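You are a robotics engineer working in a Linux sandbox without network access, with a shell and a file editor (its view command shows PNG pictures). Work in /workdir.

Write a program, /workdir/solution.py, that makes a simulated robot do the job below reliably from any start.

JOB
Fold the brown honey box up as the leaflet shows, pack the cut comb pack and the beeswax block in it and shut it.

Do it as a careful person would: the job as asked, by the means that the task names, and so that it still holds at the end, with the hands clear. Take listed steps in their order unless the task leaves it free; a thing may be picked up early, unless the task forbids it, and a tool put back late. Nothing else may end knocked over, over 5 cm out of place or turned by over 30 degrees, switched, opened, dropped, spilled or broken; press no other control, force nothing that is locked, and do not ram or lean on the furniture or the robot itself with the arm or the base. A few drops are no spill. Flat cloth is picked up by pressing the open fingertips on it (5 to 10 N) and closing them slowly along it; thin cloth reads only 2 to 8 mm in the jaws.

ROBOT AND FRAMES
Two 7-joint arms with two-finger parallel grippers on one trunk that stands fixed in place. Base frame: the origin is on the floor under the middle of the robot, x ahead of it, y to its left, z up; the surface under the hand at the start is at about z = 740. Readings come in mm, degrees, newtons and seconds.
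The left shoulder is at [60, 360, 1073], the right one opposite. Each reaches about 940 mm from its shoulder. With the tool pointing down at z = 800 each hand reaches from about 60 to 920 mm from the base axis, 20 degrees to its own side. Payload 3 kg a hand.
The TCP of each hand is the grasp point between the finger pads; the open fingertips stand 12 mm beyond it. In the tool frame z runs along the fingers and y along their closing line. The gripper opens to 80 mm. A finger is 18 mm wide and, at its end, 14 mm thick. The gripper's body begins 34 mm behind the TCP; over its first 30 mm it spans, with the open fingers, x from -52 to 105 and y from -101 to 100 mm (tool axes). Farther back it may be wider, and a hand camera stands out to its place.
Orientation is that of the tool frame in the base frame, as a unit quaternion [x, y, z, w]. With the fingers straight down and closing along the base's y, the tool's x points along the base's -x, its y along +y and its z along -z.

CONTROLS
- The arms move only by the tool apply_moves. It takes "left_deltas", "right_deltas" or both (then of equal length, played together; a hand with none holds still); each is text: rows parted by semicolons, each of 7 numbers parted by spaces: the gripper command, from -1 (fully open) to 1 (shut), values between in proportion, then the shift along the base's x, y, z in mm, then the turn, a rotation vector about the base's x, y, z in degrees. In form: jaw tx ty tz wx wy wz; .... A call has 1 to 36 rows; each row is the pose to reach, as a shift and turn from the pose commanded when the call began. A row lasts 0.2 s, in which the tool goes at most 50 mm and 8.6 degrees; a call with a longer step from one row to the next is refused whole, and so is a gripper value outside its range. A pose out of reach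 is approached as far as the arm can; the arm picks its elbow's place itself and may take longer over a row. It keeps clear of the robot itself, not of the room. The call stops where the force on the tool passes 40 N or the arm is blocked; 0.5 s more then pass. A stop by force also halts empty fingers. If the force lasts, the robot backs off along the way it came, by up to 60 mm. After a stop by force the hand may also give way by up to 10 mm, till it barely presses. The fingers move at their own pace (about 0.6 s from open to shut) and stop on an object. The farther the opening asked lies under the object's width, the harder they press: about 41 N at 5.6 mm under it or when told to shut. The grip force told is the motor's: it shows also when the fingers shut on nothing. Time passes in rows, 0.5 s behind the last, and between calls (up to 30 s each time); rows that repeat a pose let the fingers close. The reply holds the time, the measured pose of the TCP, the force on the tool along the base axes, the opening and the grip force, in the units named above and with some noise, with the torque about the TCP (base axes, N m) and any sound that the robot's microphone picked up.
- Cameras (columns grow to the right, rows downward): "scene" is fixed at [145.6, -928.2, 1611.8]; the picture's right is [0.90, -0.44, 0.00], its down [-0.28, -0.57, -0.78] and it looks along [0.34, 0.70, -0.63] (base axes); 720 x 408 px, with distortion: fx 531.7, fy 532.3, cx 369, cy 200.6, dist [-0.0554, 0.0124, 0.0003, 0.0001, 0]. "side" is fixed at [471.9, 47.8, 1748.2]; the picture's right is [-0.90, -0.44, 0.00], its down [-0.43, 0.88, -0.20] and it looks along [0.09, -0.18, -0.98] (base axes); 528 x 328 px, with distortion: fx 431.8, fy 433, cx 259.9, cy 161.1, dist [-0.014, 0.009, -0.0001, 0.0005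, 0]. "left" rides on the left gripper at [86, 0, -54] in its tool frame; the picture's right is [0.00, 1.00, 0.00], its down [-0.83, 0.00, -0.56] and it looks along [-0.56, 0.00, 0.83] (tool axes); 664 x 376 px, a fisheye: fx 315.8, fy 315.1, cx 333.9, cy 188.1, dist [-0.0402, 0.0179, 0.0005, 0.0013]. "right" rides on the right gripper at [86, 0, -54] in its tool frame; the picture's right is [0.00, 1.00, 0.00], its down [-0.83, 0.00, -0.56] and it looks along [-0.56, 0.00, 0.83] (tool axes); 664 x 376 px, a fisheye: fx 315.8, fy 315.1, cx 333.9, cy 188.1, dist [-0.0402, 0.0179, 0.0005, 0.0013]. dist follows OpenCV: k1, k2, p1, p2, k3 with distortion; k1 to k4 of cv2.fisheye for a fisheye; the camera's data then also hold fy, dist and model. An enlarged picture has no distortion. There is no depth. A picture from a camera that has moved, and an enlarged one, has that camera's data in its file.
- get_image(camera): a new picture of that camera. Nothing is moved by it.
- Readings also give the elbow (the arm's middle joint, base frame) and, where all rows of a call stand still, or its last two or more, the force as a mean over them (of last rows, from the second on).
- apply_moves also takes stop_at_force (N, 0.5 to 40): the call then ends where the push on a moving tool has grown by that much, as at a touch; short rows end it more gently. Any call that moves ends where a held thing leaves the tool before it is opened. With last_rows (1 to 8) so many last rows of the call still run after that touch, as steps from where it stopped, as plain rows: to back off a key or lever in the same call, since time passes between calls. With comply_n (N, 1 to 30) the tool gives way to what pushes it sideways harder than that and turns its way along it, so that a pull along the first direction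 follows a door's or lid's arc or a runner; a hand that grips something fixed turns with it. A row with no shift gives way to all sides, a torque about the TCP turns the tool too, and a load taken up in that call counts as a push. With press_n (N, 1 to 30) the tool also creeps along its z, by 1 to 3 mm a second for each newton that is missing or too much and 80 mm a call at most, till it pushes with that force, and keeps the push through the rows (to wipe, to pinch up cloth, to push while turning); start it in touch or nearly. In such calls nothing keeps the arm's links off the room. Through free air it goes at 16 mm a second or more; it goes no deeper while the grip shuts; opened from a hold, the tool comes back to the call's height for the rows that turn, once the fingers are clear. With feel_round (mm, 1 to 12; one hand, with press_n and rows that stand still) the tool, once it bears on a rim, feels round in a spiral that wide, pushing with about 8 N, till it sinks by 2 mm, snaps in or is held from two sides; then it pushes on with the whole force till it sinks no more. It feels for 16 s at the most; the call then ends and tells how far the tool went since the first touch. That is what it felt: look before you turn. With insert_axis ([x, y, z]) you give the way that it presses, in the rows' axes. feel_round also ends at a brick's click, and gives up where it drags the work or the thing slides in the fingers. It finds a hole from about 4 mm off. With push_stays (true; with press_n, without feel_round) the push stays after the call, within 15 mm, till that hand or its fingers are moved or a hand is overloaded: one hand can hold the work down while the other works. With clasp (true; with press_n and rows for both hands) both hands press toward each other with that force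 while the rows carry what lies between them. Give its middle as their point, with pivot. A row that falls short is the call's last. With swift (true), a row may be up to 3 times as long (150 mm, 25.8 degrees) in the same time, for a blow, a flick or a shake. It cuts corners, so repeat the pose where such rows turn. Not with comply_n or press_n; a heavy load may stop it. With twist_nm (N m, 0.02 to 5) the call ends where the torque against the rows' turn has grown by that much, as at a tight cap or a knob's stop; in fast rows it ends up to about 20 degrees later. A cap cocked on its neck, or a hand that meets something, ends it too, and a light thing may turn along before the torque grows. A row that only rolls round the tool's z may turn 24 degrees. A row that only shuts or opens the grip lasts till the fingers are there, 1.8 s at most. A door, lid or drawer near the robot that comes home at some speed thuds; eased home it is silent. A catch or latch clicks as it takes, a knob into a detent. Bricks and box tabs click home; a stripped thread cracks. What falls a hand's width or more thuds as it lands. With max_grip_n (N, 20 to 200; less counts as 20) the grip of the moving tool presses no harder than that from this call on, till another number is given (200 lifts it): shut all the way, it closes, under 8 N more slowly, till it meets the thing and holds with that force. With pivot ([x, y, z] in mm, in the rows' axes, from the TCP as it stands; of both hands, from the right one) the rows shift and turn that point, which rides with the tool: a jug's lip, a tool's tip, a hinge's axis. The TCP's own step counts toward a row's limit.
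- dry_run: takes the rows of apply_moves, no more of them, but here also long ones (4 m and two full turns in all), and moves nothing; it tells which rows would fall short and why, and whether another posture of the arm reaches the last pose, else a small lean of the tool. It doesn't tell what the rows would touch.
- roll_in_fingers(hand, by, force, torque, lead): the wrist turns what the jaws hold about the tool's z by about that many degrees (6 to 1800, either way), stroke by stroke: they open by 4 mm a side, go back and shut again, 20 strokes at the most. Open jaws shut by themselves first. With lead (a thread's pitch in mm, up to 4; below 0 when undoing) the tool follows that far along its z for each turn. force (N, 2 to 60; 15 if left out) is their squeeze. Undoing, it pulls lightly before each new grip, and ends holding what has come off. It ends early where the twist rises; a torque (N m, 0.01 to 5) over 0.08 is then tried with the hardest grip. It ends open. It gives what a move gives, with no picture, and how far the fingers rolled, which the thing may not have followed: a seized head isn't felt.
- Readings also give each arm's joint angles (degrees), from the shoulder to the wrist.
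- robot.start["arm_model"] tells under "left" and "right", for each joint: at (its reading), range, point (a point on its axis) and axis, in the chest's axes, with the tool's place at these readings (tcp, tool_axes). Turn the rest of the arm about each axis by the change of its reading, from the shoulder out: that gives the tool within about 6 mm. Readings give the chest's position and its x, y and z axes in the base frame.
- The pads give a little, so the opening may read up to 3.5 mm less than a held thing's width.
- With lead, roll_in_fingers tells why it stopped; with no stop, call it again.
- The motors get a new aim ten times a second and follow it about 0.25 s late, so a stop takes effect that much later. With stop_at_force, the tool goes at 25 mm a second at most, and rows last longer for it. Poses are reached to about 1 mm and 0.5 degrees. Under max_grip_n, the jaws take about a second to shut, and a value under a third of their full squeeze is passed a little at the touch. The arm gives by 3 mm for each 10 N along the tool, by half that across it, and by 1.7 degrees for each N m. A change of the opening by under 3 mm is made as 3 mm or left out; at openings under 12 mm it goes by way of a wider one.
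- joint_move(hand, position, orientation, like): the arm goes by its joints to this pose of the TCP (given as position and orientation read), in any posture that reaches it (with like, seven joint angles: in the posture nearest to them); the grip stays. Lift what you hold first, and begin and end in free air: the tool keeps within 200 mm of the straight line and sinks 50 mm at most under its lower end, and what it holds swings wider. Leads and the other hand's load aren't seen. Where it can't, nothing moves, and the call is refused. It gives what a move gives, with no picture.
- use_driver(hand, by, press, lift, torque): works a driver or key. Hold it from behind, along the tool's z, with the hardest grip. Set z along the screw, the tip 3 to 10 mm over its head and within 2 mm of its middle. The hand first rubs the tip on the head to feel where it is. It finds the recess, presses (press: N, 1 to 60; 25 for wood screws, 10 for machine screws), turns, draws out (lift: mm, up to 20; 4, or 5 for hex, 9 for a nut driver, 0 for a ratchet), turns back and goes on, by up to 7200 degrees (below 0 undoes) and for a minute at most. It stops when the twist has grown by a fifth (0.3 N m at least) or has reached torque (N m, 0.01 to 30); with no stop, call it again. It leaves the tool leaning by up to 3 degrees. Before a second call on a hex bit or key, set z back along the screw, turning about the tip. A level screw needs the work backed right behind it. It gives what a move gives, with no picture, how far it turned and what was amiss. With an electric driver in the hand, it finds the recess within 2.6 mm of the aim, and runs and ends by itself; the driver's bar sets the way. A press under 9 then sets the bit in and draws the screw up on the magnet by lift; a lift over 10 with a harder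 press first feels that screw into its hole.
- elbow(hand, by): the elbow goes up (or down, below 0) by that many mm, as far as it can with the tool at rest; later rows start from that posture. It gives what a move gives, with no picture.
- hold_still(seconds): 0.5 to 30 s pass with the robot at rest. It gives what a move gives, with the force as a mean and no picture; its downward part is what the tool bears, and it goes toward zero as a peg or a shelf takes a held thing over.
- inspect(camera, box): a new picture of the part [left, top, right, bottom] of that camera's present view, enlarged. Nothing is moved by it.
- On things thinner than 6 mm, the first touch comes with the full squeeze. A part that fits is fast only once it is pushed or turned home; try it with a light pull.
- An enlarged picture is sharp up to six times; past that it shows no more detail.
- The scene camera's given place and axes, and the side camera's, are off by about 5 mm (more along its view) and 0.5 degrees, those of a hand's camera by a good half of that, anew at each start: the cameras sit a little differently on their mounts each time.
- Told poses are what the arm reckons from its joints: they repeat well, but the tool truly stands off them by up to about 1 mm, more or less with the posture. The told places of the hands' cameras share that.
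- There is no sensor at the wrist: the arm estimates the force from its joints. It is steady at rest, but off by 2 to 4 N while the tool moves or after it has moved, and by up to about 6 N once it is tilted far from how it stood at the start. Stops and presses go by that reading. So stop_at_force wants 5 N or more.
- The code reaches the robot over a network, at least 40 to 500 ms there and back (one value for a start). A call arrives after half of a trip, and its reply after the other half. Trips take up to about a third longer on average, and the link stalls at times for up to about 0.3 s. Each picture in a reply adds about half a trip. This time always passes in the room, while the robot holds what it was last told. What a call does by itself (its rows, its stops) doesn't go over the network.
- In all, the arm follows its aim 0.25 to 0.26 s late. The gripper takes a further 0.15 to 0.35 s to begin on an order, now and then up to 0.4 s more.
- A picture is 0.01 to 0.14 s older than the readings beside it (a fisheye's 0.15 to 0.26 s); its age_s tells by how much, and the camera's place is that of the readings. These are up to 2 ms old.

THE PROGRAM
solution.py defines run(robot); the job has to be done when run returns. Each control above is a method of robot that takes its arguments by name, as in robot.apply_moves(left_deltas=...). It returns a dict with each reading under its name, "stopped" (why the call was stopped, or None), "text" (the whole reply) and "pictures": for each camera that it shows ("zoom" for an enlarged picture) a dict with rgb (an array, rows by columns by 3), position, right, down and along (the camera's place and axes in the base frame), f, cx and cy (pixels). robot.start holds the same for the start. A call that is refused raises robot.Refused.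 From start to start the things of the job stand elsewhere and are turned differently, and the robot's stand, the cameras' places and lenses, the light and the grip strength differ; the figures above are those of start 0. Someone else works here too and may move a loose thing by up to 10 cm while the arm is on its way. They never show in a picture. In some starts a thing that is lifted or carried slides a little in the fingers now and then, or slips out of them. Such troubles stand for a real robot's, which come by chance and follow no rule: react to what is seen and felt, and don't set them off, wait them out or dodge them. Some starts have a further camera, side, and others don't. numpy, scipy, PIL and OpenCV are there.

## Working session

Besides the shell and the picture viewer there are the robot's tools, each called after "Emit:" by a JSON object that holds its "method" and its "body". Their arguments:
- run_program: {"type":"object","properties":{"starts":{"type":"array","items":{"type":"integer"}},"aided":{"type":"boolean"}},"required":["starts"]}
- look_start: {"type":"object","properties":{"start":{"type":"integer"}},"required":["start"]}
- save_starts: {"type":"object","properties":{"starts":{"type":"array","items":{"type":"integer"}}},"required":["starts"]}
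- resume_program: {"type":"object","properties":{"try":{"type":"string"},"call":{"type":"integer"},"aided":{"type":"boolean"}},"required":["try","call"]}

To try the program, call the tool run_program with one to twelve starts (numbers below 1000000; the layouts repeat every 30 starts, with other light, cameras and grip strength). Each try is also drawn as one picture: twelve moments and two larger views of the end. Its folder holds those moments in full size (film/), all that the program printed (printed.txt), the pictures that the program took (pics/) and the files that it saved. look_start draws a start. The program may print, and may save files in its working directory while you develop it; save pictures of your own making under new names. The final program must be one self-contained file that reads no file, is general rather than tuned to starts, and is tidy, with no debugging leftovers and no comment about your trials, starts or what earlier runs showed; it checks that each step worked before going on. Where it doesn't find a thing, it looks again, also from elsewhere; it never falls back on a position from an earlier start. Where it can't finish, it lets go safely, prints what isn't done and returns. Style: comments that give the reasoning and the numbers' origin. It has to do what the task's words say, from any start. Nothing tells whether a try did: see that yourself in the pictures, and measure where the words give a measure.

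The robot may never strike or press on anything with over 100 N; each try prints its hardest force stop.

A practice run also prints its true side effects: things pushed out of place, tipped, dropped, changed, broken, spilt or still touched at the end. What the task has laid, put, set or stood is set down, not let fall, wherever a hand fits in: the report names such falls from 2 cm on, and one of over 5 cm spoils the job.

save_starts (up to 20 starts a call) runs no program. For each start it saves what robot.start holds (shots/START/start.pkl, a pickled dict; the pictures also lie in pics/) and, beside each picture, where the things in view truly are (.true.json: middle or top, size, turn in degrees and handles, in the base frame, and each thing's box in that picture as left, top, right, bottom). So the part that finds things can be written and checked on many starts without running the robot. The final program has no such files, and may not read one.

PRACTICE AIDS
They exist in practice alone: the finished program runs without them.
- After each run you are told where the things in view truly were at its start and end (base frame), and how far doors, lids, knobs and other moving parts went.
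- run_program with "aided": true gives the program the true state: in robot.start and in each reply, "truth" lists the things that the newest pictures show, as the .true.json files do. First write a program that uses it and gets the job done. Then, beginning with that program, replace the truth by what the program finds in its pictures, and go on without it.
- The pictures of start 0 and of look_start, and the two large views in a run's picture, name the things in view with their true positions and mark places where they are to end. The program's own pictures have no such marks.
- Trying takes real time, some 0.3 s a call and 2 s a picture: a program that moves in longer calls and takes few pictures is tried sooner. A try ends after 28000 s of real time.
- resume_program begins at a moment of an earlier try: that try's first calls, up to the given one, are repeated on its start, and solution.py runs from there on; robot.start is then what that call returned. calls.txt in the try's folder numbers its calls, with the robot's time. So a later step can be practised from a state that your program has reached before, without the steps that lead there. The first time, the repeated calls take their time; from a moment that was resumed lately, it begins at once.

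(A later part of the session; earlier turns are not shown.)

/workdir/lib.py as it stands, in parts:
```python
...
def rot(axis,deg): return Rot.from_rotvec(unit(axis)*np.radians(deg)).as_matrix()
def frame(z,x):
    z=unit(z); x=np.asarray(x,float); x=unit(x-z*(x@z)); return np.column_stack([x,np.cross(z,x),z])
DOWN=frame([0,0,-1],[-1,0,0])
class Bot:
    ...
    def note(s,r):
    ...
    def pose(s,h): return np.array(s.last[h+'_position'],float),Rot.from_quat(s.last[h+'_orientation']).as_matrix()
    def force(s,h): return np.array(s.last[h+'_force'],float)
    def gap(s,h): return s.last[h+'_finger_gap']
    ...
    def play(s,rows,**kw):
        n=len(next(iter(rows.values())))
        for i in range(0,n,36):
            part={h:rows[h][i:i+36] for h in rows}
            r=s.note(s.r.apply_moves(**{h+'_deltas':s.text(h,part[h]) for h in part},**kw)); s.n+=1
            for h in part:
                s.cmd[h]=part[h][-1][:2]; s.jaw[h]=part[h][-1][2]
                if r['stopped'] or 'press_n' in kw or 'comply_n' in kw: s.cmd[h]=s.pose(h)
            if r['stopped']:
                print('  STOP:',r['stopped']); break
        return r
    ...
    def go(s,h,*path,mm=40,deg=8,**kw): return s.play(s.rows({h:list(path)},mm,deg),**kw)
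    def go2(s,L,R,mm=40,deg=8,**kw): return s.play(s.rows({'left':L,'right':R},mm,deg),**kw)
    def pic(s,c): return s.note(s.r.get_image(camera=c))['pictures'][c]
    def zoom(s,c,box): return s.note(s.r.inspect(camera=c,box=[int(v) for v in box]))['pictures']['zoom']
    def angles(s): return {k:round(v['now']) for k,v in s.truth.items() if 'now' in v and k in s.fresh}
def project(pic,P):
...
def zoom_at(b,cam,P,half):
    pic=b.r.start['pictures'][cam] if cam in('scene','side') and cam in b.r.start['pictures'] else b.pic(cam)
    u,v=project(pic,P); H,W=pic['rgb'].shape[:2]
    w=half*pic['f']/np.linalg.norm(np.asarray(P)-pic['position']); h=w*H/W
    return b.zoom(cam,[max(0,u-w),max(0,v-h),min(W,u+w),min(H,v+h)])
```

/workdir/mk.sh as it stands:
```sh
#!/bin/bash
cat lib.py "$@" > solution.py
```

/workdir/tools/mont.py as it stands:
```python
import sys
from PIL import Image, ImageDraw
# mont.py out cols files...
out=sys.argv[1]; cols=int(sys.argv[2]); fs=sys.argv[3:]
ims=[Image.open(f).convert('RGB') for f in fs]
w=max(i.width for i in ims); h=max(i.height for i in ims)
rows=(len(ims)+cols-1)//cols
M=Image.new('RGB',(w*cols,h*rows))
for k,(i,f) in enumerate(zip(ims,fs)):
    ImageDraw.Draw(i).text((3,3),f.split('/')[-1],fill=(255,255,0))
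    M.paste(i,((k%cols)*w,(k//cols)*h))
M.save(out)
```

View /workdir/view/rect.png

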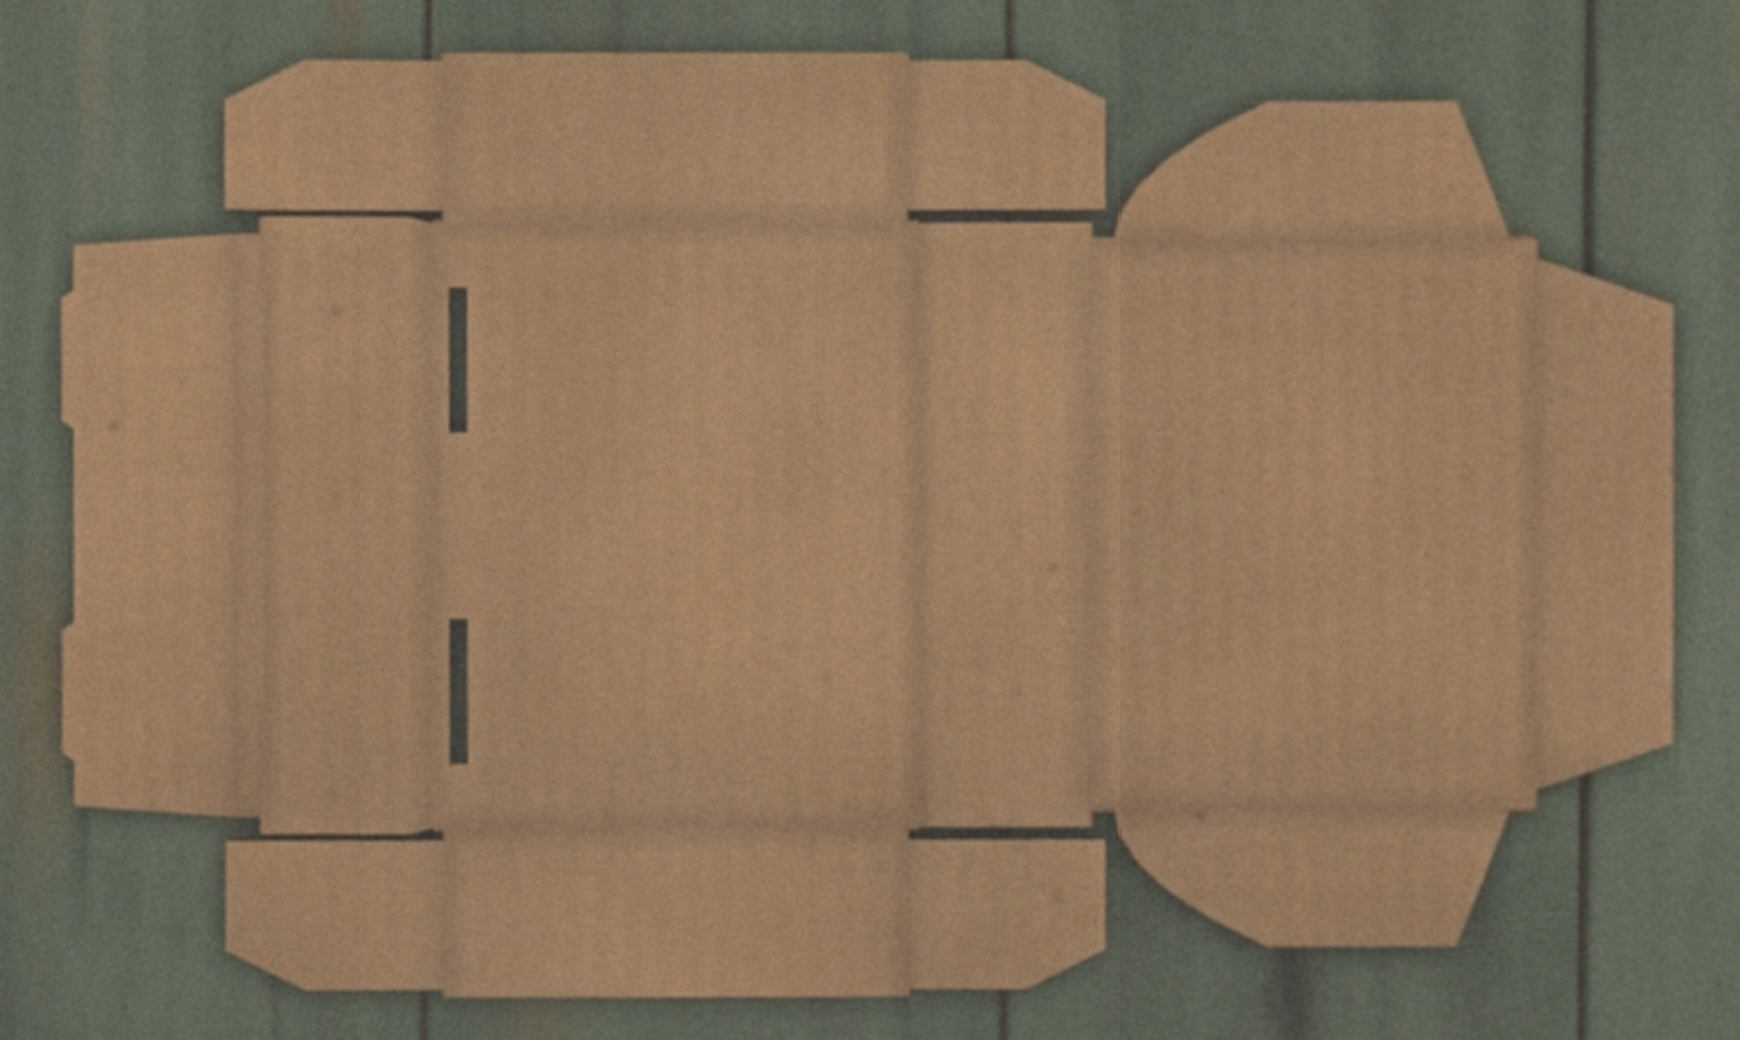

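View /workdir/view/a.png

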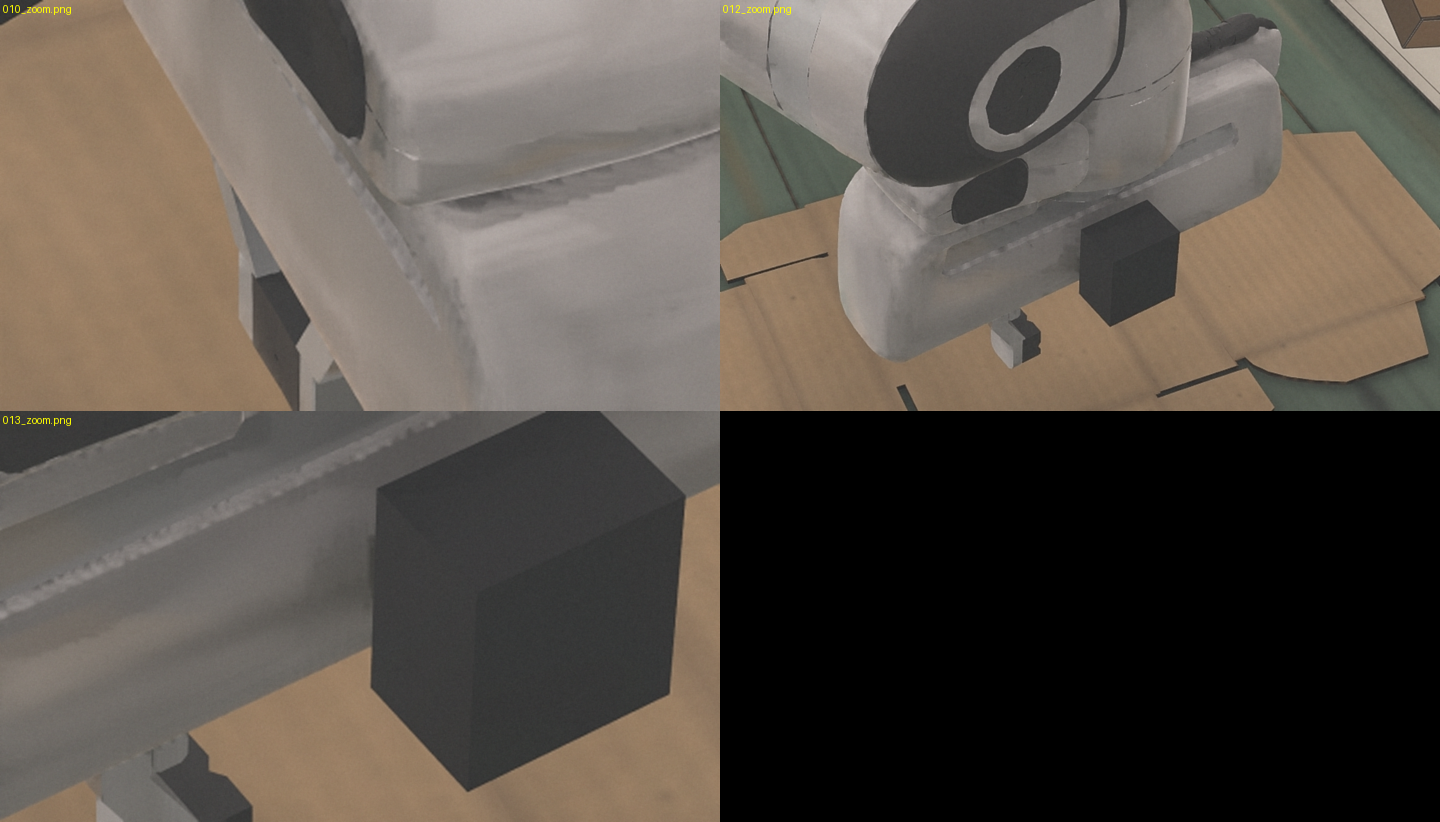

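```bash
cd /workdir; cat >> lib.py <<'E'
class Box:
    def __init__(s,c,yaw):
        s.c=np.array([c[0],c[1],740.0]); s.yaw=yaw; s.R=rot([0,0,1],yaw)
    def p(s,*q): return s.c+s.R@np.array(q if len(q)==3 else q[0],float)
    def d(s,*q): return s.R@np.array(q if len(q)==3 else q[0],float)
    def loc(s,P): return s.R.T@(np.asarray(P,float)-s.c)
    def hand(s,az,lean=0,roll=0):
        # camera towards azimuth az (box frame); lean>0 tips the wrist towards the camera's side
        x=np.array([np.cos(np.radians(az)),np.sin(np.radians(az)),0]); R=frame([0,0,-1],x)
        return s.R@R@rot([0,1,0],-lean)@rot([1,0,0],roll)
def truebox(b):
    t=b.truth['brown honey box']; c=np.array(t['centre'],float); yaw=t['yaw']
    return Box(c,yaw)
def at(P,R,q): return np.asarray(P,float)-R@np.asarray(q,float)
def rep(b,tag,B=None):
    t=b.truth['brown honey box']
    print(tag,'t',b.last['time_s'],'FL',b.force('left'),'FR',b.force('right'),'box',t['centre'],t['yaw'],t['tilt'],{k:v for k,v in b.angles().items() if v})
E
cat > exp/e2.py <<'E'
def run(robot):
    b=Bot(robot); B=truebox(b)
    b.go2([([450,350,1000],DOWN,1.0)],[([450,-350,1000],DOWN,1.0)])
    b.pic('side')
    RL=B.hand(180,10); RR=B.hand(0,0)
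    pl=at(B.p(-40,0,3),RL,[9,0,12]); pr=at(B.p(125,0,0),RR,[-9,0,12])
    b.go2([(pl+[0,0,100],RL),(pl+[0,0,8],RL)],[(pr+[0,0,100],RR),(pr+[0,0,8],RR)])
    rep(b,'above')
    r=b.go('left',(pl-[0,0,5],RL),stop_at_force=6); print(b.pose('left')[0]-pl); rep(b,'touch L')
    r=b.go('left',(b.cmd['left'][0],RL),(b.cmd['left'][0],RL),press_n=20,push_stays=True); print(r['text'])
    r=b.go('right',(pr-[0,0,5],RR),stop_at_force=5); print(b.pose('right')[0]-pr); rep(b,'touch R')
    for k in range(8):
        b.go('right',(at(B.p(123-k,0,0.5),RR,[-9,0,12]),RR)); print(B.loc(b.pose('right')[0])); rep(b,'push %d'%k)
        if abs(b.force('right')[1])>5: break
    r0=123-k-76.5
    for a in (5,10,20,30,45,60):
        t=np.radians(a)
        b.go('right',(at(B.p(76.5+r0*np.cos(t),0,0.5+r0*np.sin(t)),RR,[-9,0,12]),RR)); rep(b,'a %d'%a)
        if a in (20,60): zoom_at(b,'scene',B.p(76,0,20),150); rep(b,'pic')
E
./mk.sh exp/e2.py
```

```text
(no output)
```

Emit:
{"method": "run_program", "body": {"starts": [5], "aided": true}}

```text
start 5: the program ran to its end; ended at 20 s after 20 calls; force stops 0; side effects: honey box is still touched; picture: runs/005_start5/film.png
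truly, at the start (base frame, mm): brown honey box middle [481.0, -61.0, 741.0], turned -90.0 degrees; cut comb pack middle [527.0, 220.0, 750.0], turned -14.0 degrees; brown honey box inside top [483.0, -61.0, 743.0], turned -90.0 degrees; beeswax block middle [529.0, -324.0, 748.0], turned 92.0 degrees; brown honey box left lid wing middle [645.0, 28.0, 741.0], turned to 0.0 degrees (shut 90.0, open 0.0); brown honey box left back ear middle [563.0, 38.0, 741.0], turned to 0.0 degrees (shut 90.0, open 0.0); brown honey box left side middle [481.0, 37.0, 741.0], turned to 0.0 degrees (shut 90.0, open 0.0); brown honey box right back ear middle [565.0, -158.0, 741.0], turned to 0.0 degrees (shut 90.0, open 0.0); brown honey box lid middle [643.0, -60.0, 741.0], turned to -0.0 degrees (shut 90.0, open 0.0); brown honey box back wall middle [565.0, -60.0, 741.0], turned to -0.0 degrees (shut 90.0, open 0.0); brown honey box right side middle [482.0, -159.0, 741.0], turned to 0.0 degrees (shut 90.0, open 0.0); brown honey box lid flap middle [716.0, -59.0, 741.0], turned to 0.0 degrees (shut 90.0, open 0.0); brown honey box right lid wing middle [646.0, -148.0, 741.0], turned to 0.0 degrees (shut 90.0, open 0.0); leaflet middle [885.0, -42.0, 873.0], turned -87.0 degrees; brown honey box left front ear middle [395.0, 36.0, 741.0], turned to -0.0 degrees (shut 90.0, open 0.0); brown honey box right front ear middle [397.0, -160.0, 741.0], turned to -0.0 degrees (shut 90.0, open 0.0)
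truly, at the end (base frame, mm): brown honey box middle [483.0, -63.0, 741.0], turned -90.0 degrees; cut comb pack middle [527.0, 220.0, 750.0], turned -14.0 degrees; brown honey box inside top [484.0, -63.0, 743.0], turned -90.0 degrees; beeswax block middle [529.0, -324.0, 748.0], turned 92.0 degrees; brown honey box right side middle [483.0, -161.0, 742.0], turned to 1.3 degrees (shut 90.0, open 0.0); brown honey box left side middle [482.0, 36.0, 741.0], turned to 0.1 degrees (shut 90.0, open 0.0); brown honey box front wall middle [399.0, -63.0, 742.0], turned to 0.0 degrees (shut 90.0, open 0.0); brown honey box back wall middle [566.0, -62.0, 741.0], turned to 0.1 degrees (shut 90.0, open 0.0); brown honey box right front ear middle [398.0, -161.0, 742.0], turned to -0.0 degrees (shut 90.0, open 0.0); brown honey box right back ear middle [566.0, -160.0, 742.0], turned to 0.0 degrees (shut 90.0, open 0.0); brown honey box left back ear middle [564.0, 36.0, 741.0], turned to 0.1 degrees (shut 90.0, open 0.0); brown honey box left front ear middle [396.0, 35.0, 742.0], turned to 0.0 degrees (shut 90.0, open 0.0); brown honey box wall top middle [374.0, -63.0, 742.0], turned to -0.0 degrees (shut 90.0, open 0.0); brown honey box inner wall middle [350.0, -64.0, 742.0], turned to -0.0 degrees (shut 90.0, open 0.0); brown honey box lid middle [644.0, -61.0, 742.0], turned to -0.0 degrees (shut 90.0, open 0.0); brown honey box right lid wing middle [647.0, -149.0, 742.0], turned to -0.0 degrees (shut 90.0, open 0.0)
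truly, parts that move: brown honey box left lid wing turns from 90 (shut) to 0 (open) degrees: 0 at the start, 0 to 0 on the way, 0 at the end; brown honey box left back ear turns from 90 (shut) to 0 (open) degrees: 0 at the start, 0 to 0.1 on the way, 0.1 at the end; brown honey box left side turns from 90 (shut) to 0 (open) degrees: 0 at the start, 0 to 0.1 on the way, 0.1 at the end; brown honey box right back ear turns from 90 (shut) to 0 (open) degrees: 0 at the start, 0 to 0 on the way, 0 at the end; brown honey box lid turns from 90 (shut) to 0 (open) degrees: -0 at the start, -0 to -0 on the way, -0 at the end; brown honey box back wall turns from 90 (shut) to 0 (open) degrees: -0 at the start, -0 to 0.1 on the way, 0.1 at the end; brown honey box right side turns from 90 (shut) to 0 (open) degrees: 0 at the start, 0 to 2.4 on the way, 1.3 at the end; brown honey box lid flap turns from 90 (shut) to 0 (open) degrees: 0 at the start, 0 to 0 on the way, 0 at the end
 0.062]
left_force: [-3.1, 5.0, 17.3]
left_still pressing with: 20
left_ft_torque: [0.17, 0.15, 0.07]
left_finger_gap: 0.0
left_finger_force: 17.1
left_joint angles: [32.5, 35.9, 9.4, 123.9, 8.0, 14.1, -57.6]
left_elbow: [265.0, 214.1, 1281.1]
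right_position: [480.6, -194.7, 759.9]
right_orientation: [-0.707, 0.708, 0.001, 0.002]
right_force: [-0.6, -1.0, -1.9]
right_ft_torque: [0.14, -0.17, -0.14]
right_finger_gap: 0.0
right_finger_force: 17.3
right_joint angles: [17.8, 24.6, 2.6, 143.9, -4.9, 11.4, -64.9]
right_elbow: [255.2, -293.0, 1326.1]
left joints allow a turn about the tool's z of: [200.0, -90.0]
chest position: [-0.2, 0.0, 1072.9]
chest axes: [[1.0, 0.0, 0.0003], [0.0, 1.0, -0.0001], [-0.0003, 0.0001, 1.0]]
  STOP: stopped in row 1 (right hand): the force on the tool changed by as much as was asked; the commanded pose now lies on the row's line, as far along as the tool got
[-0.8  0.7  0.5]
touch R t 9.6 FL [-3.8  5.8 20.3] FR [ 0.3 -0.5 -0.7] box [482.0, -62.0, 741.0] -90.0 0 {}
[132.8   0.5  12.6]
push 0 t 10.4 FL [-3.6  5.6 19.8] FR [-0.1 -0.9 -1.4] box [482.0, -62.0, 741.0] -90.0 0 {}
[132.    0.5  12.1]
push 1 t 11.2 FL [-3.3  5.6 19.7] FR [ 0.5 -1.9  0.3] box [482.0, -62.0, 741.0] -90.0 0 {}
[130.3   0.6  12.6]
push 2 t 12.1 FL [-3.3  5.4 19.7] FR [-0.7 -1.9 -0.2] box [482.0, -62.0, 741.0] -90.0 0 {}
[129.5   0.9  12. ]
push 3 t 12.9 FL [-3.2  5.3 19.6] FR [-1.1 -1.9  0.9] box [482.0, -62.0, 741.0] -90.0 0 {}
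[129.5   0.9  12.1]
push 4 t 13.8 FL [-3.3  5.2 19.6] FR [-0.8 -3.7 -0.6] box [482.0, -62.0, 741.0] -90.0 0 {}
[129.4   0.9  12.1]
push 5 t 14.6 FL [-3.2  5.4 19.8] FR [ 0.5 -6.7 -0.6] box [482.0, -62.0, 741.0] -90.0 0 {}
a 5 t 15.4 FL [-2.9  5.3 19.4] FR [ 0.4 -6.5 -2.8] box [482.0, -62.0, 741.0] -90.0 0 {'right side': 2}
a 10 t 16.3 FL [-2.9  4.8 19.3] FR [ 0.2 -0.3 -2.2] box [482.0, -62.0, 741.0] -90.0 0 {'right side': 1}
a 20 t 17.1 FL [-2.7  4.8 19. ] FR [-1.5 -0.9 -2. ] box [482.0, -62.0, 741.0] -90.0 0 {'right side': 1}
pic t 17.1 FL [-2.7  4.8 19. ] FR [-1.5 -0.9 -2. ] box [482.0, -62.0, 741.0] -90.0 0 {'right side': 1}
a 30 t 18.2 FL [-2.4  4.4 18.7] FR [-0.9 -0.1 -3.5] box [482.0, -62.0, 741.0] -90.0 0 {'right side': 1}
a 45 t 19.0 FL [-2.9  4.7 19.6] FR [-1.   0.9 -4.3] box [482.0, -62.0, 741.0] -90.0 0 {'right side': 1}
a 60 t 19.9 FL [-2.4  4.1 18.6] FR [-0.4 -0.1 -1. ] box [482.0, -63.0, 741.0] -90.0 0 {'right side': 1}
pic t 19.9 FL [-2.4  4.1 18.6] FR [-0.4 -0.1 -1. ] box [482.0, -63.0, 741.0] -90.0 0 {'right side': 1}
```

```bash
cd /workdir; head -12 runs/005_start5/printed.txt; python3 tools/mont.py view/a.png 2 runs/005_start5/pics/*zoom.png
```

```text
above t 5.9 FL [ 1.1 -0.2  2.1] FR [-0.3 -0.4 -1.3] box [481.0, -61.0, 741.0] -90.0 0 {}
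  STOP: stopped in row 1 (left hand): the force on the tool changed by as much as was asked; the commanded pose now lies on the row's line, as far along as the tool got
[-0.1  0.3  0.2]
touch L t 7.2 FL [ 0.5 -0.3  3.1] FR [-0.7 -1.  -1.9] box [482.0, -61.0, 741.0] -90.0 0 {}
time_s: 8.2
left_position: [481.6, -28.4, 756.7]
left_orientation: [0.703, 0.706, -0.06, 0.062]
left_force: [-3.1, 5.0, 17.3]
left_still pressing with: 20
left_ft_torque: [0.17, 0.15, 0.07]
left_finger_gap: 0.0
left_finger_force: 17.1
```

View /workdir/view/a.png

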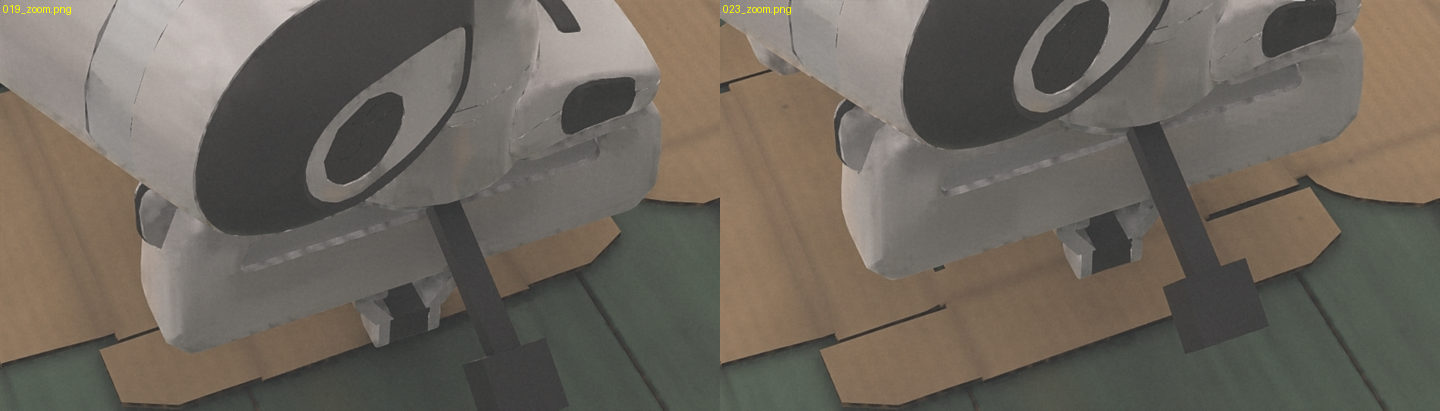

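```bash
cd /workdir; sed -i "s/print('  STOP:',r\['stopped'\]); break/print('  STOP:',r['stopped'][:75]); break/" lib.py; cat > exp/e3.py <<'E'
def run(robot):
    b=Bot(robot); B=truebox(b)
    b.go2([([450,350,1000],DOWN,1.0)],[([450,-350,1000],DOWN,1.0)])
    b.pic('side')
    RL=B.hand(180,0); RR=B.hand(0,0)
    pl=at(B.p(-20,0,3),RL,[0,0,12]); pr=at(B.p(126,0,0),RR,[-9,0,12])
    b.go2([(pl+[0,0,100],RL),(pl+[0,0,8],RL)],[(pr+[0,0,100],RR),(pr+[0,0,8],RR)])
    r=b.go('left',(pl-[0,0,5],RL),stop_at_force=6)
    r=b.go('left',(b.cmd['left'][0],RL),(b.cmd['left'][0],RL),press_n=28,push_stays=True)
    for over in (4,7):
        b.go('right',(pr+[0,0,8],RR)); b.go('right',(pr+[0,0,-0.5],RR),mm=4)
        b.go('right',(at(B.p(120-over,0,-0.3),RR,[-9,0,12]),RR),mm=4); print(B.loc(b.pose('right')[0])); rep(b,'push')
        r0=120-over-76.5
        path=[]
        for a in (3,6,10,15,20,25):
            t=np.radians(a); path.append((at(B.p(76.5+r0*np.cos(t),0,r0*np.sin(t)),RR,[-9,0,12]),RR))
        b.go('right',*path); print(B.loc(b.pose('right')[0]));rep(b,'lifted')
        b.note(robot.hold_still(seconds=2)); rep(b,'held')
        b.go('right',(b.cmd['right'][0]+B.d(15,0,0),RR)); rep(b,'released')
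        b.note(robot.hold_still(seconds=2)); rep(b,'later')
        if b.angles()['right side']>8: break
E
./mk.sh exp/e3.py
```

```text
(no output)
```

Emit:
{"method": "run_program", "body": {"starts": [5], "aided": true}}

```text
start 5: the program ran to its end; ended at 31 s after 19 calls; force stops 0; side effects: honey box is still touched; picture: runs/006_start5/film.png
truly, at the start (base frame, mm): brown honey box middle [481.0, -61.0, 741.0], turned -90.0 degrees; cut comb pack middle [527.0, 220.0, 750.0], turned -14.0 degrees; brown honey box inside top [483.0, -61.0, 743.0], turned -90.0 degrees; beeswax block middle [529.0, -324.0, 748.0], turned 92.0 degrees; brown honey box left lid wing middle [645.0, 28.0, 741.0], turned to 0.0 degrees (shut 90.0, open 0.0); brown honey box left back ear middle [563.0, 38.0, 741.0], turned to 0.0 degrees (shut 90.0, open 0.0); brown honey box left side middle [481.0, 37.0, 741.0], turned to 0.0 degrees (shut 90.0, open 0.0); brown honey box right back ear middle [565.0, -158.0, 741.0], turned to 0.0 degrees (shut 90.0, open 0.0); brown honey box lid middle [643.0, -60.0, 741.0], turned to -0.0 degrees (shut 90.0, open 0.0); brown honey box back wall middle [565.0, -60.0, 741.0], turned to -0.0 degrees (shut 90.0, open 0.0); brown honey box right side middle [482.0, -159.0, 741.0], turned to 0.0 degrees (shut 90.0, open 0.0); brown honey box lid flap middle [716.0, -59.0, 741.0], turned to 0.0 degrees (shut 90.0, open 0.0); brown honey box right lid wing middle [646.0, -148.0, 741.0], turned to 0.0 degrees (shut 90.0, open 0.0); leaflet middle [885.0, -42.0, 873.0], turned -87.0 degrees; brown honey box left front ear middle [395.0, 36.0, 741.0], turned to -0.0 degrees (shut 90.0, open 0.0); brown honey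 box right front ear middle [397.0, -160.0, 741.0], turned to -0.0 degrees (shut 90.0, open 0.0)
truly, at the end (base frame, mm): brown honey box middle [483.0, -61.0, 741.0], turned -90.0 degrees; cut comb pack middle [527.0, 220.0, 750.0], turned -14.0 degrees; brown honey box inside top [485.0, -61.0, 743.0], turned -90.0 degrees; beeswax block middle [529.0, -324.0, 748.0], turned 92.0 degrees; brown honey box right side middle [484.0, -159.0, 741.0], turned to 0.0 degrees (shut 90.0, open 0.0); brown honey box left side middle [483.0, 37.0, 741.0], turned to 0.1 degrees (shut 90.0, open 0.0); brown honey box front wall middle [400.0, -62.0, 741.0], turned to 0.0 degrees (shut 90.0, open 0.0); brown honey box back wall middle [566.0, -61.0, 741.0], turned to 0.1 degrees (shut 90.0, open 0.0); brown honey box right front ear middle [398.0, -160.0, 742.0], turned to -0.0 degrees (shut 90.0, open 0.0); brown honey box right back ear middle [566.0, -159.0, 742.0], turned to 0.1 degrees (shut 90.0, open 0.0); brown honey box wall top middle [375.0, -62.0, 742.0], turned to -0.0 degrees (shut 90.0, open 0.0); brown honey box left back ear middle [565.0, 37.0, 742.0], turned to 0.1 degrees (shut 90.0, open 0.0); brown honey box left front ear middle [397.0, 36.0, 742.0], turned to 0.0 degrees (shut 90.0, open 0.0); brown honey box inner wall middle [350.0, -62.0, 742.0], turned to -0.0 degrees (shut 90.0, open 0.0); brown honey box lid middle [644.0, -60.0, 742.0], turned to -0.0 degrees (shut 90.0, open 0.0); brown honey box right lid wing middle [648.0, -148.0, 742.0], turned to -0.0 degrees (shut 90.0, open 0.0)
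truly, parts that move: brown honey box left lid wing turns from 90 (shut) to 0 (open) degrees: 0 at the start, 0 to 0 on the way, 0 at the end; brown honey box left back ear turns from 90 (shut) to 0 (open) degrees: 0 at the start, 0 to 0.1 on the way, 0.1 at the end; brown honey box left side turns from 90 (shut) to 0 (open) degrees: 0 at the start, 0 to 0.1 on the way, 0.1 at the end; brown honey box right back ear turns from 90 (shut) to 0 (open) degrees: 0 at the start, 0 to 0.1 on the way, 0.1 at the end; brown honey box lid turns from 90 (shut) to 0 (open) degrees: -0 at the start, -0 to -0 on the way, -0 at the end; brown honey box back wall turns from 90 (shut) to 0 (open) degrees: -0 at the start, -0 to 0.1 on the way, 0.1 at the end; brown honey box right side turns from 90 (shut) to 0 (open) degrees: 0 at the start, 0 to 0.8 on the way, 0 at the end; brown honey box lid flap turns from 90 (shut) to 0 (open) degrees: 0 at the start, 0 to 0 on the way, 0 at the end
  STOP: stopped in row 1 (left hand): the force on the tool changed by as much as w
[128.6  -0.3  12.4]
push t 11.7 FL [-6.2  4.9 28.4] FR [ -0.4 -10.7   0.2] box [482.0, -62.0, 741.0] -90.0 0 {}
[122.   -0.9  29.5]
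lifted t 13.6 FL [-6.7  4.9 29. ] FR [-1.1  0.2 -2. ] box [482.0, -62.0, 741.0] -90.0 0 {'right side': 1}
held t 16.2 FL [-5.9  4.6 28.2] FR [-1.1  0.2 -2. ] box [482.0, -62.0, 741.0] -90.0 0 {'right side': 1}
released t 17.2 FL [-5.6  4.6 28.3] FR [-1.2 -0.1 -1.1] box [482.0, -62.0, 741.0] -90.0 0 {'right side': 1}
later t 19.8 FL [-5.4  4.6 28.1] FR [-1.2  0.  -1. ] box [482.0, -62.0, 741.0] -90.0 0 {'right side': 1}
[128.8  -0.5  12.3]
push t 23.5 FL [-5.   4.6 28.1] FR [ -1.7 -16.2   4.9] box [483.0, -62.0, 741.0] -90.0 0 {'right side': 1}
[118.5  -0.7  27.5]
lifted t 25.3 FL [-5.   6.5 29.5] FR [-1.  -1.1 -2.3] box [483.0, -61.0, 741.0] -90.0 0 {}
held t 27.9 FL [-4.3  5.6 28.1] FR [-0.9 -1.2 -2.3] box [483.0, -61.0, 741.0] -90.0 0 {}
released t 28.8 FL [-4.   6.3 28.5] FR [-1.5  1.  -2. ] box [483.0, -61.0, 741.0] -90.0 0 {}
later t 31.4 FL [-3.7  5.5 28. ] FR [-1.2  1.7 -1.5] box [483.0, -61.0, 741.0] -90.0 0 {}
```

```bash
cd /workdir; sed -i "s/return {k:round(v\['now'\])/return {k:round(v['now'],1)/; s/for k,v in b.angles().items() if v})/for k,v in b.angles().items() if abs(v)>0.25})/; s/print('  STOP:',r\['stopped'\]\[:75\])/print('  STOP:',r['stopped'][11:60])/" lib.py; cat > exp/e4.py <<'E'
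def run(robot):
    b=Bot(robot); B=truebox(b)
    b.go2([([450,350,1000],DOWN,1.0)],[([450,-350,1000],DOWN,-1.0)])
    b.pic('side')
    RL=B.hand(180,10)
    pl=at(B.p(-60,0,3),RL,[9,0,12])
    b.go('left',(pl+[0,0,100],RL),(pl+[0,0,8],RL))
    r=b.go('left',(pl-[0,0,5],RL),stop_at_force=6)
    r=b.go('left',(b.cmd['left'][0],RL),(b.cmd['left'][0],RL),press_n=28,push_stays=True,insert_axis=[0,0,-1])
    for name,RR,q,dz in (('pad',B.R@rot([0,1,0],4)@B.R.T@B.hand(-90),[0,-40,12],0.7),('pad10',B.R@rot([0,1,0],9)@B.R.T@B.hand(-90),[0,-40,12],1.5)):
        over=4
        b.go('right',(at(B.p(126,0,40),RR,q),RR),(at(B.p(126,0,8),RR,q),RR)); b.go('right',(at(B.p(126,0,dz-0.5),RR,q),RR),mm=4); rep(b,name+' down')
        b.go('right',(at(B.p(120-over,0,dz-0.5),RR,q),RR),mm=4); p,R=b.pose('right'); print(B.loc(p+R@q)); rep(b,'push')
        r0=120-over-76.5
        for A in ((2,),(4,),(6,),(10,15,20,25)):
            path=[]
            for a in A:
                t=np.radians(a); path.append((at(B.p(76.5+r0*np.cos(t),0,dz-0.5+r0*np.sin(t)),RR,q),RR))
            b.go('right',*path); p,R=b.pose('right'); print(B.loc(p+R@q));rep(b,'lifted')
        b.note(robot.hold_still(seconds=2)); rep(b,'held')
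        b.go('right',(b.cmd['right'][0]+B.d(15,0,0),RR)); rep(b,'released')
        b.note(robot.hold_still(seconds=2)); rep(b,'later')
        if b.angles()['right side']>8: break
E
./mk.sh exp/e4.py
```

```text
(no output)
```

Emit:
{"method": "run_program", "body": {"starts": [5], "aided": true}}

```text
start 5: the program ran to its end; ended at 37 s after 25 calls; force stops 0; side effects: honey box is still touched; picture: runs/007_start5/film.png
truly, at the start (base frame, mm): brown honey box middle [481.0, -61.0, 741.0], turned -90.0 degrees; cut comb pack middle [527.0, 220.0, 750.0], turned -14.0 degrees; brown honey box inside top [483.0, -61.0, 743.0], turned -90.0 degrees; beeswax block middle [529.0, -324.0, 748.0], turned 92.0 degrees; brown honey box left lid wing middle [645.0, 28.0, 741.0], turned to 0.0 degrees (shut 90.0, open 0.0); brown honey box left back ear middle [563.0, 38.0, 741.0], turned to 0.0 degrees (shut 90.0, open 0.0); brown honey box left side middle [481.0, 37.0, 741.0], turned to 0.0 degrees (shut 90.0, open 0.0); brown honey box right back ear middle [565.0, -158.0, 741.0], turned to 0.0 degrees (shut 90.0, open 0.0); brown honey box lid middle [643.0, -60.0, 741.0], turned to -0.0 degrees (shut 90.0, open 0.0); brown honey box back wall middle [565.0, -60.0, 741.0], turned to -0.0 degrees (shut 90.0, open 0.0); brown honey box right side middle [482.0, -159.0, 741.0], turned to 0.0 degrees (shut 90.0, open 0.0); brown honey box lid flap middle [716.0, -59.0, 741.0], turned to 0.0 degrees (shut 90.0, open 0.0); brown honey box right lid wing middle [646.0, -148.0, 741.0], turned to 0.0 degrees (shut 90.0, open 0.0); leaflet middle [885.0, -42.0, 873.0], turned -87.0 degrees; brown honey box left front ear middle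 [395.0, 36.0, 741.0], turned to -0.0 degrees (shut 90.0, open 0.0); brown honey box right front ear middle [397.0, -160.0, 741.0], turned to -0.0 degrees (shut 90.0, open 0.0)
truly, at the end (base frame, mm): brown honey box middle [485.0, -60.0, 741.0], turned -90.0 degrees; cut comb pack middle [527.0, 220.0, 750.0], turned -14.0 degrees; brown honey box inside top [487.0, -60.0, 743.0], turned -90.0 degrees; beeswax block middle [529.0, -324.0, 748.0], turned 92.0 degrees; brown honey box right side middle [486.0, -158.0, 742.0], turned to -0.0 degrees (shut 90.0, open 0.0); brown honey box left side middle [485.0, 38.0, 742.0], turned to 0.2 degrees (shut 90.0, open 0.0); brown honey box right front ear middle [400.0, -158.0, 742.0], turned to -0.0 degrees (shut 90.0, open 0.0); brown honey box right back ear middle [568.0, -157.0, 742.0], turned to 0.1 degrees (shut 90.0, open 0.0); brown honey box left back ear middle [567.0, 39.0, 742.0], turned to 0.1 degrees (shut 90.0, open 0.0); brown honey box left front ear middle [399.0, 38.0, 742.0], turned to 0.0 degrees (shut 90.0, open 0.0); brown honey box front wall middle [402.0, -60.0, 742.0], turned to 0.0 degrees (shut 90.0, open 0.0); brown honey box back wall middle [568.0, -59.0, 741.0], turned to 0.1 degrees (shut 90.0, open 0.0); brown honey box wall top middle [377.0, -60.0, 742.0], turned to -0.0 degrees (shut 90.0, open 0.0); brown honey box inner wall middle [352.0, -61.0, 742.0], turned to -0.0 degrees (shut 90.0, open 0.0); brown honey box left lid wing middle [649.0, 29.0, 742.0], turned to 0.0 degrees (shut 90.0, open 0.0); brown honey box lid middle [646.0, -59.0, 742.0], turned to -0.1 degrees (shut 90.0, open 0.0)
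truly, parts that move: brown honey box left lid wing turns from 90 (shut) to 0 (open) degrees: 0 at the start, 0 to 0 on the way, 0 at the end; brown honey box left back ear turns from 90 (shut) to 0 (open) degrees: 0 at the start, 0 to 0.1 on the way, 0.1 at the end; brown honey box left side turns from 90 (shut) to 0 (open) degrees: 0 at the start, 0 to 0.2 on the way, 0.2 at the end; brown honey box right back ear turns from 90 (shut) to 0 (open) degrees: 0 at the start, 0 to 0.1 on the way, 0.1 at the end; brown honey box lid turns from 90 (shut) to 0 (open) degrees: -0 at the start, -0.1 to -0 on the way, -0.1 at the end; brown honey box back wall turns from 90 (shut) to 0 (open) degrees: -0 at the start, -0 to 0.2 on the way, 0.1 at the end; brown honey box right side turns from 90 (shut) to 0 (open) degrees: 0 at the start, 0 to 0 on the way, -0 at the end; brown honey box lid flap turns from 90 (shut) to 0 (open) degrees: 0 at the start, 0 to 0 on the way, 0 at the end
  STOP: row 1 (left hand): the force on the tool changed 
pad down t 11.7 FL [-7.4  6.4 29. ] FR [-0.8 -2.3  1.2] box [482.0, -61.0, 741.0] -90.0 0 {}
[123.2  -0.9   1.4]
push t 12.9 FL [-6.6  9.9 28.5] FR [ -2.9 -20.6   3.8] box [483.0, -61.0, 741.0] -90.0 0 {}
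[122.8  -0.8   1.5]
lifted t 13.8 FL [-6.5 10.  29. ] FR [ -1.2 -19.3   0.8] box [483.0, -61.0, 741.0] -90.0 0 {}
[122.5  -0.8   1.5]
lifted t 14.6 FL [-6.7 10.1 28.7] FR [ -0.9 -18.5  -1.7] box [483.0, -60.0, 741.0] -90.0 0 {}
[122.4  -0.8   1.5]
lifted t 15.5 FL [-6.7 10.1 28.9] FR [ -1.2 -15.8  -4.5] box [483.0, -60.0, 741.0] -90.0 0 {}
[119.5  -1.8  12.9]
lifted t 16.9 FL [-5.  14.3 26.4] FR [  0.7 -20.3  -8.6] box [485.0, -59.0, 741.0] -90.0 0 {}
held t 19.5 FL [-6.  14.1 28.7] FR [  0.6 -19.9  -8.6] box [485.0, -59.0, 741.0] -90.0 0 {}
released t 20.5 FL [-3.2  8.7 28.1] FR [ 0.5  1.  -3.1] box [485.0, -59.0, 741.0] -90.0 0 {}
later t 23.1 FL [-3.   7.8 27.6] FR [ 0.4  1.1 -3. ] box [485.0, -59.0, 741.0] -90.0 0 {}
pad10 down t 25.4 FL [-3.6  8.1 28.5] FR [-1.8  0.  -0.2] box [485.0, -59.0, 741.0] -90.0 0 {}
[117.4  -0.5   2.2]
push t 26.6 FL [-3.5  9.7 28.4] FR [-0.9 -6.7  2.2] box [485.0, -59.0, 741.0] -90.0 0 {}
[117.3  -0.5   2.3]
lifted t 27.4 FL [-3.6  9.7 28.8] FR [-1.  -7.2  0. ] box [485.0, -59.0, 741.0] -90.0 0 {}
[116.9  -0.8   3.6]
lifted t 28.3 FL [-4.1 10.2 29. ] FR [-1.7 -3.9 -3.7] box [485.0, -59.0, 741.0] -90.0 0 {}
[116.5  -0.9   5.4]
lifted t 29.1 FL [-3.5  9.7 28.7] FR [-1.4 -2.2 -2.9] box [485.0, -59.0, 741.0] -90.0 0 {}
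[113.6  -0.6  17.5]
lifted t 30.6 FL [-4.3  9.6 28.5] FR [-0.7 -6.1 -4.7] box [485.0, -59.0, 741.0] -90.0 0 {}
held t 33.2 FL [-3.   9.7 27.9] FR [-0.5 -6.1 -4.9] box [485.0, -60.0, 741.0] -90.0 0 {}
released t 34.2 FL [-1.8  6.4 27.5] FR [-1.2  2.6 -2.8] box [485.0, -60.0, 741.0] -90.0 0 {}
later t 36.8 FL [-2.   6.3 28.1] FR [-1.3  2.8 -2.8] box [485.0, -60.0, 741.0] -90.0 0 {}
```

View /workdir/runs/007_start5/film.png

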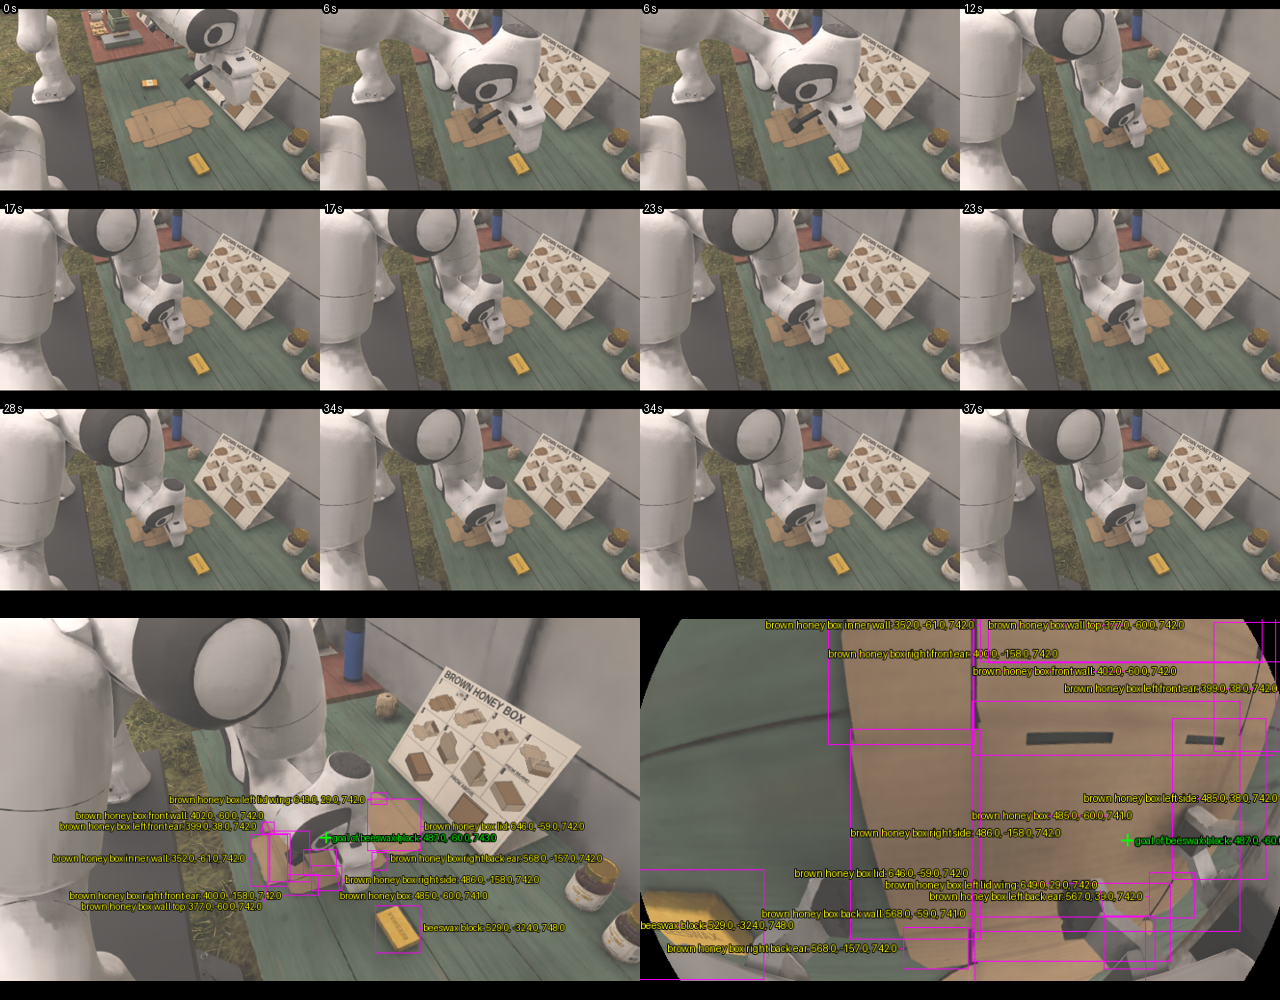

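```bash
cd /workdir; cat > exp/e5.py <<'E'
def run(robot):
    b=Bot(robot); B=truebox(b)
    b.go2([([400,330,850],DOWN,1.0)],[([450,-350,1000],DOWN,-1.0)])
    b.pic('side')
    W=Box([400,330],-90)
    def probe(lean,roll,jaw):
        R=W.hand(-90,lean,roll); g=(1-jaw)*20
        pts=np.array([[x,y,12] for x in(-9,9) for y in(-g-14,g+14)]); h=-(pts@R.T)[:,2].min()
        b.go('left',(W.p(0,0,h+20),R,jaw),(W.p(0,0,h+4),R,jaw))
        b.go('left',(W.p(0,0,h-4),R),mm=3)
        p,R2=b.pose('left'); h2=-(pts@R2.T)[:,2].min()
        print('lean',lean,'roll',roll,'gap',b.gap('left'),'h %.2f model %.2f'%(p[2]-740,h2),'n',np.round(-R2[2]*100,1),b.force('left'))
        b.go('left',(W.p(0,0,h+20),R))
    for lean in (0,5,10,15,-5,-10,-20,-30,-45,-55): probe(lean,0,1.0)
    for roll in (5,10,20): probe(0,roll,1.0)
    for roll in (0,3,10,20,30,38): probe(0,roll,-1.0)
    b.go('left',([400,330,900],DOWN,1.0))
    RL=B.hand(180,12)
    pl=at(B.p(-108,0,3),RL,[9,0,12])
    b.go('left',(pl+[0,0,100],RL),(pl+[0,0,8],RL))
    b.go('left',(pl-[0,0,7],RL),mm=3)
    for name,RR,q,dz in (('pad',B.R@rot([0,1,0],4)@B.R.T@B.hand(-90),[0,-40,12],0.7),('pad10',B.R@rot([0,1,0],9)@B.R.T@B.hand(-90),[0,-40,12],1.5)):
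        over=4
        b.go('right',(at(B.p(126,0,40),RR,q),RR),(at(B.p(126,0,8),RR,q),RR)); b.go('right',(at(B.p(126,0,dz-0.5),RR,q),RR),mm=4); rep(b,name+' down')
        b.go('right',(at(B.p(120-over,0,dz-0.5),RR,q),RR),mm=4); p,R=b.pose('right'); print(B.loc(p+R@q)); rep(b,'push')
        r0=120-over-76.5
        for A in ((3,),(6,),(10,15,20,25)):
            path=[]
            for a in A:
                t=np.radians(a); path.append((at(B.p(76.5+r0*np.cos(t),0,dz-0.5+r0*np.sin(t)),RR,q),RR))
            b.go('right',*path); p,R=b.pose('right'); print(B.loc(p+R@q));rep(b,'lifted')
        b.note(robot.hold_still(seconds=2)); rep(b,'held')
        b.go('right',(b.cmd['right'][0]+B.d(15,0,0),RR)); rep(b,'released')
        b.note(robot.hold_still(seconds=2)); rep(b,'later')
        if b.angles()['right side']>8: break
E
./mk.sh exp/e5.py
```

```text
(no output)
```

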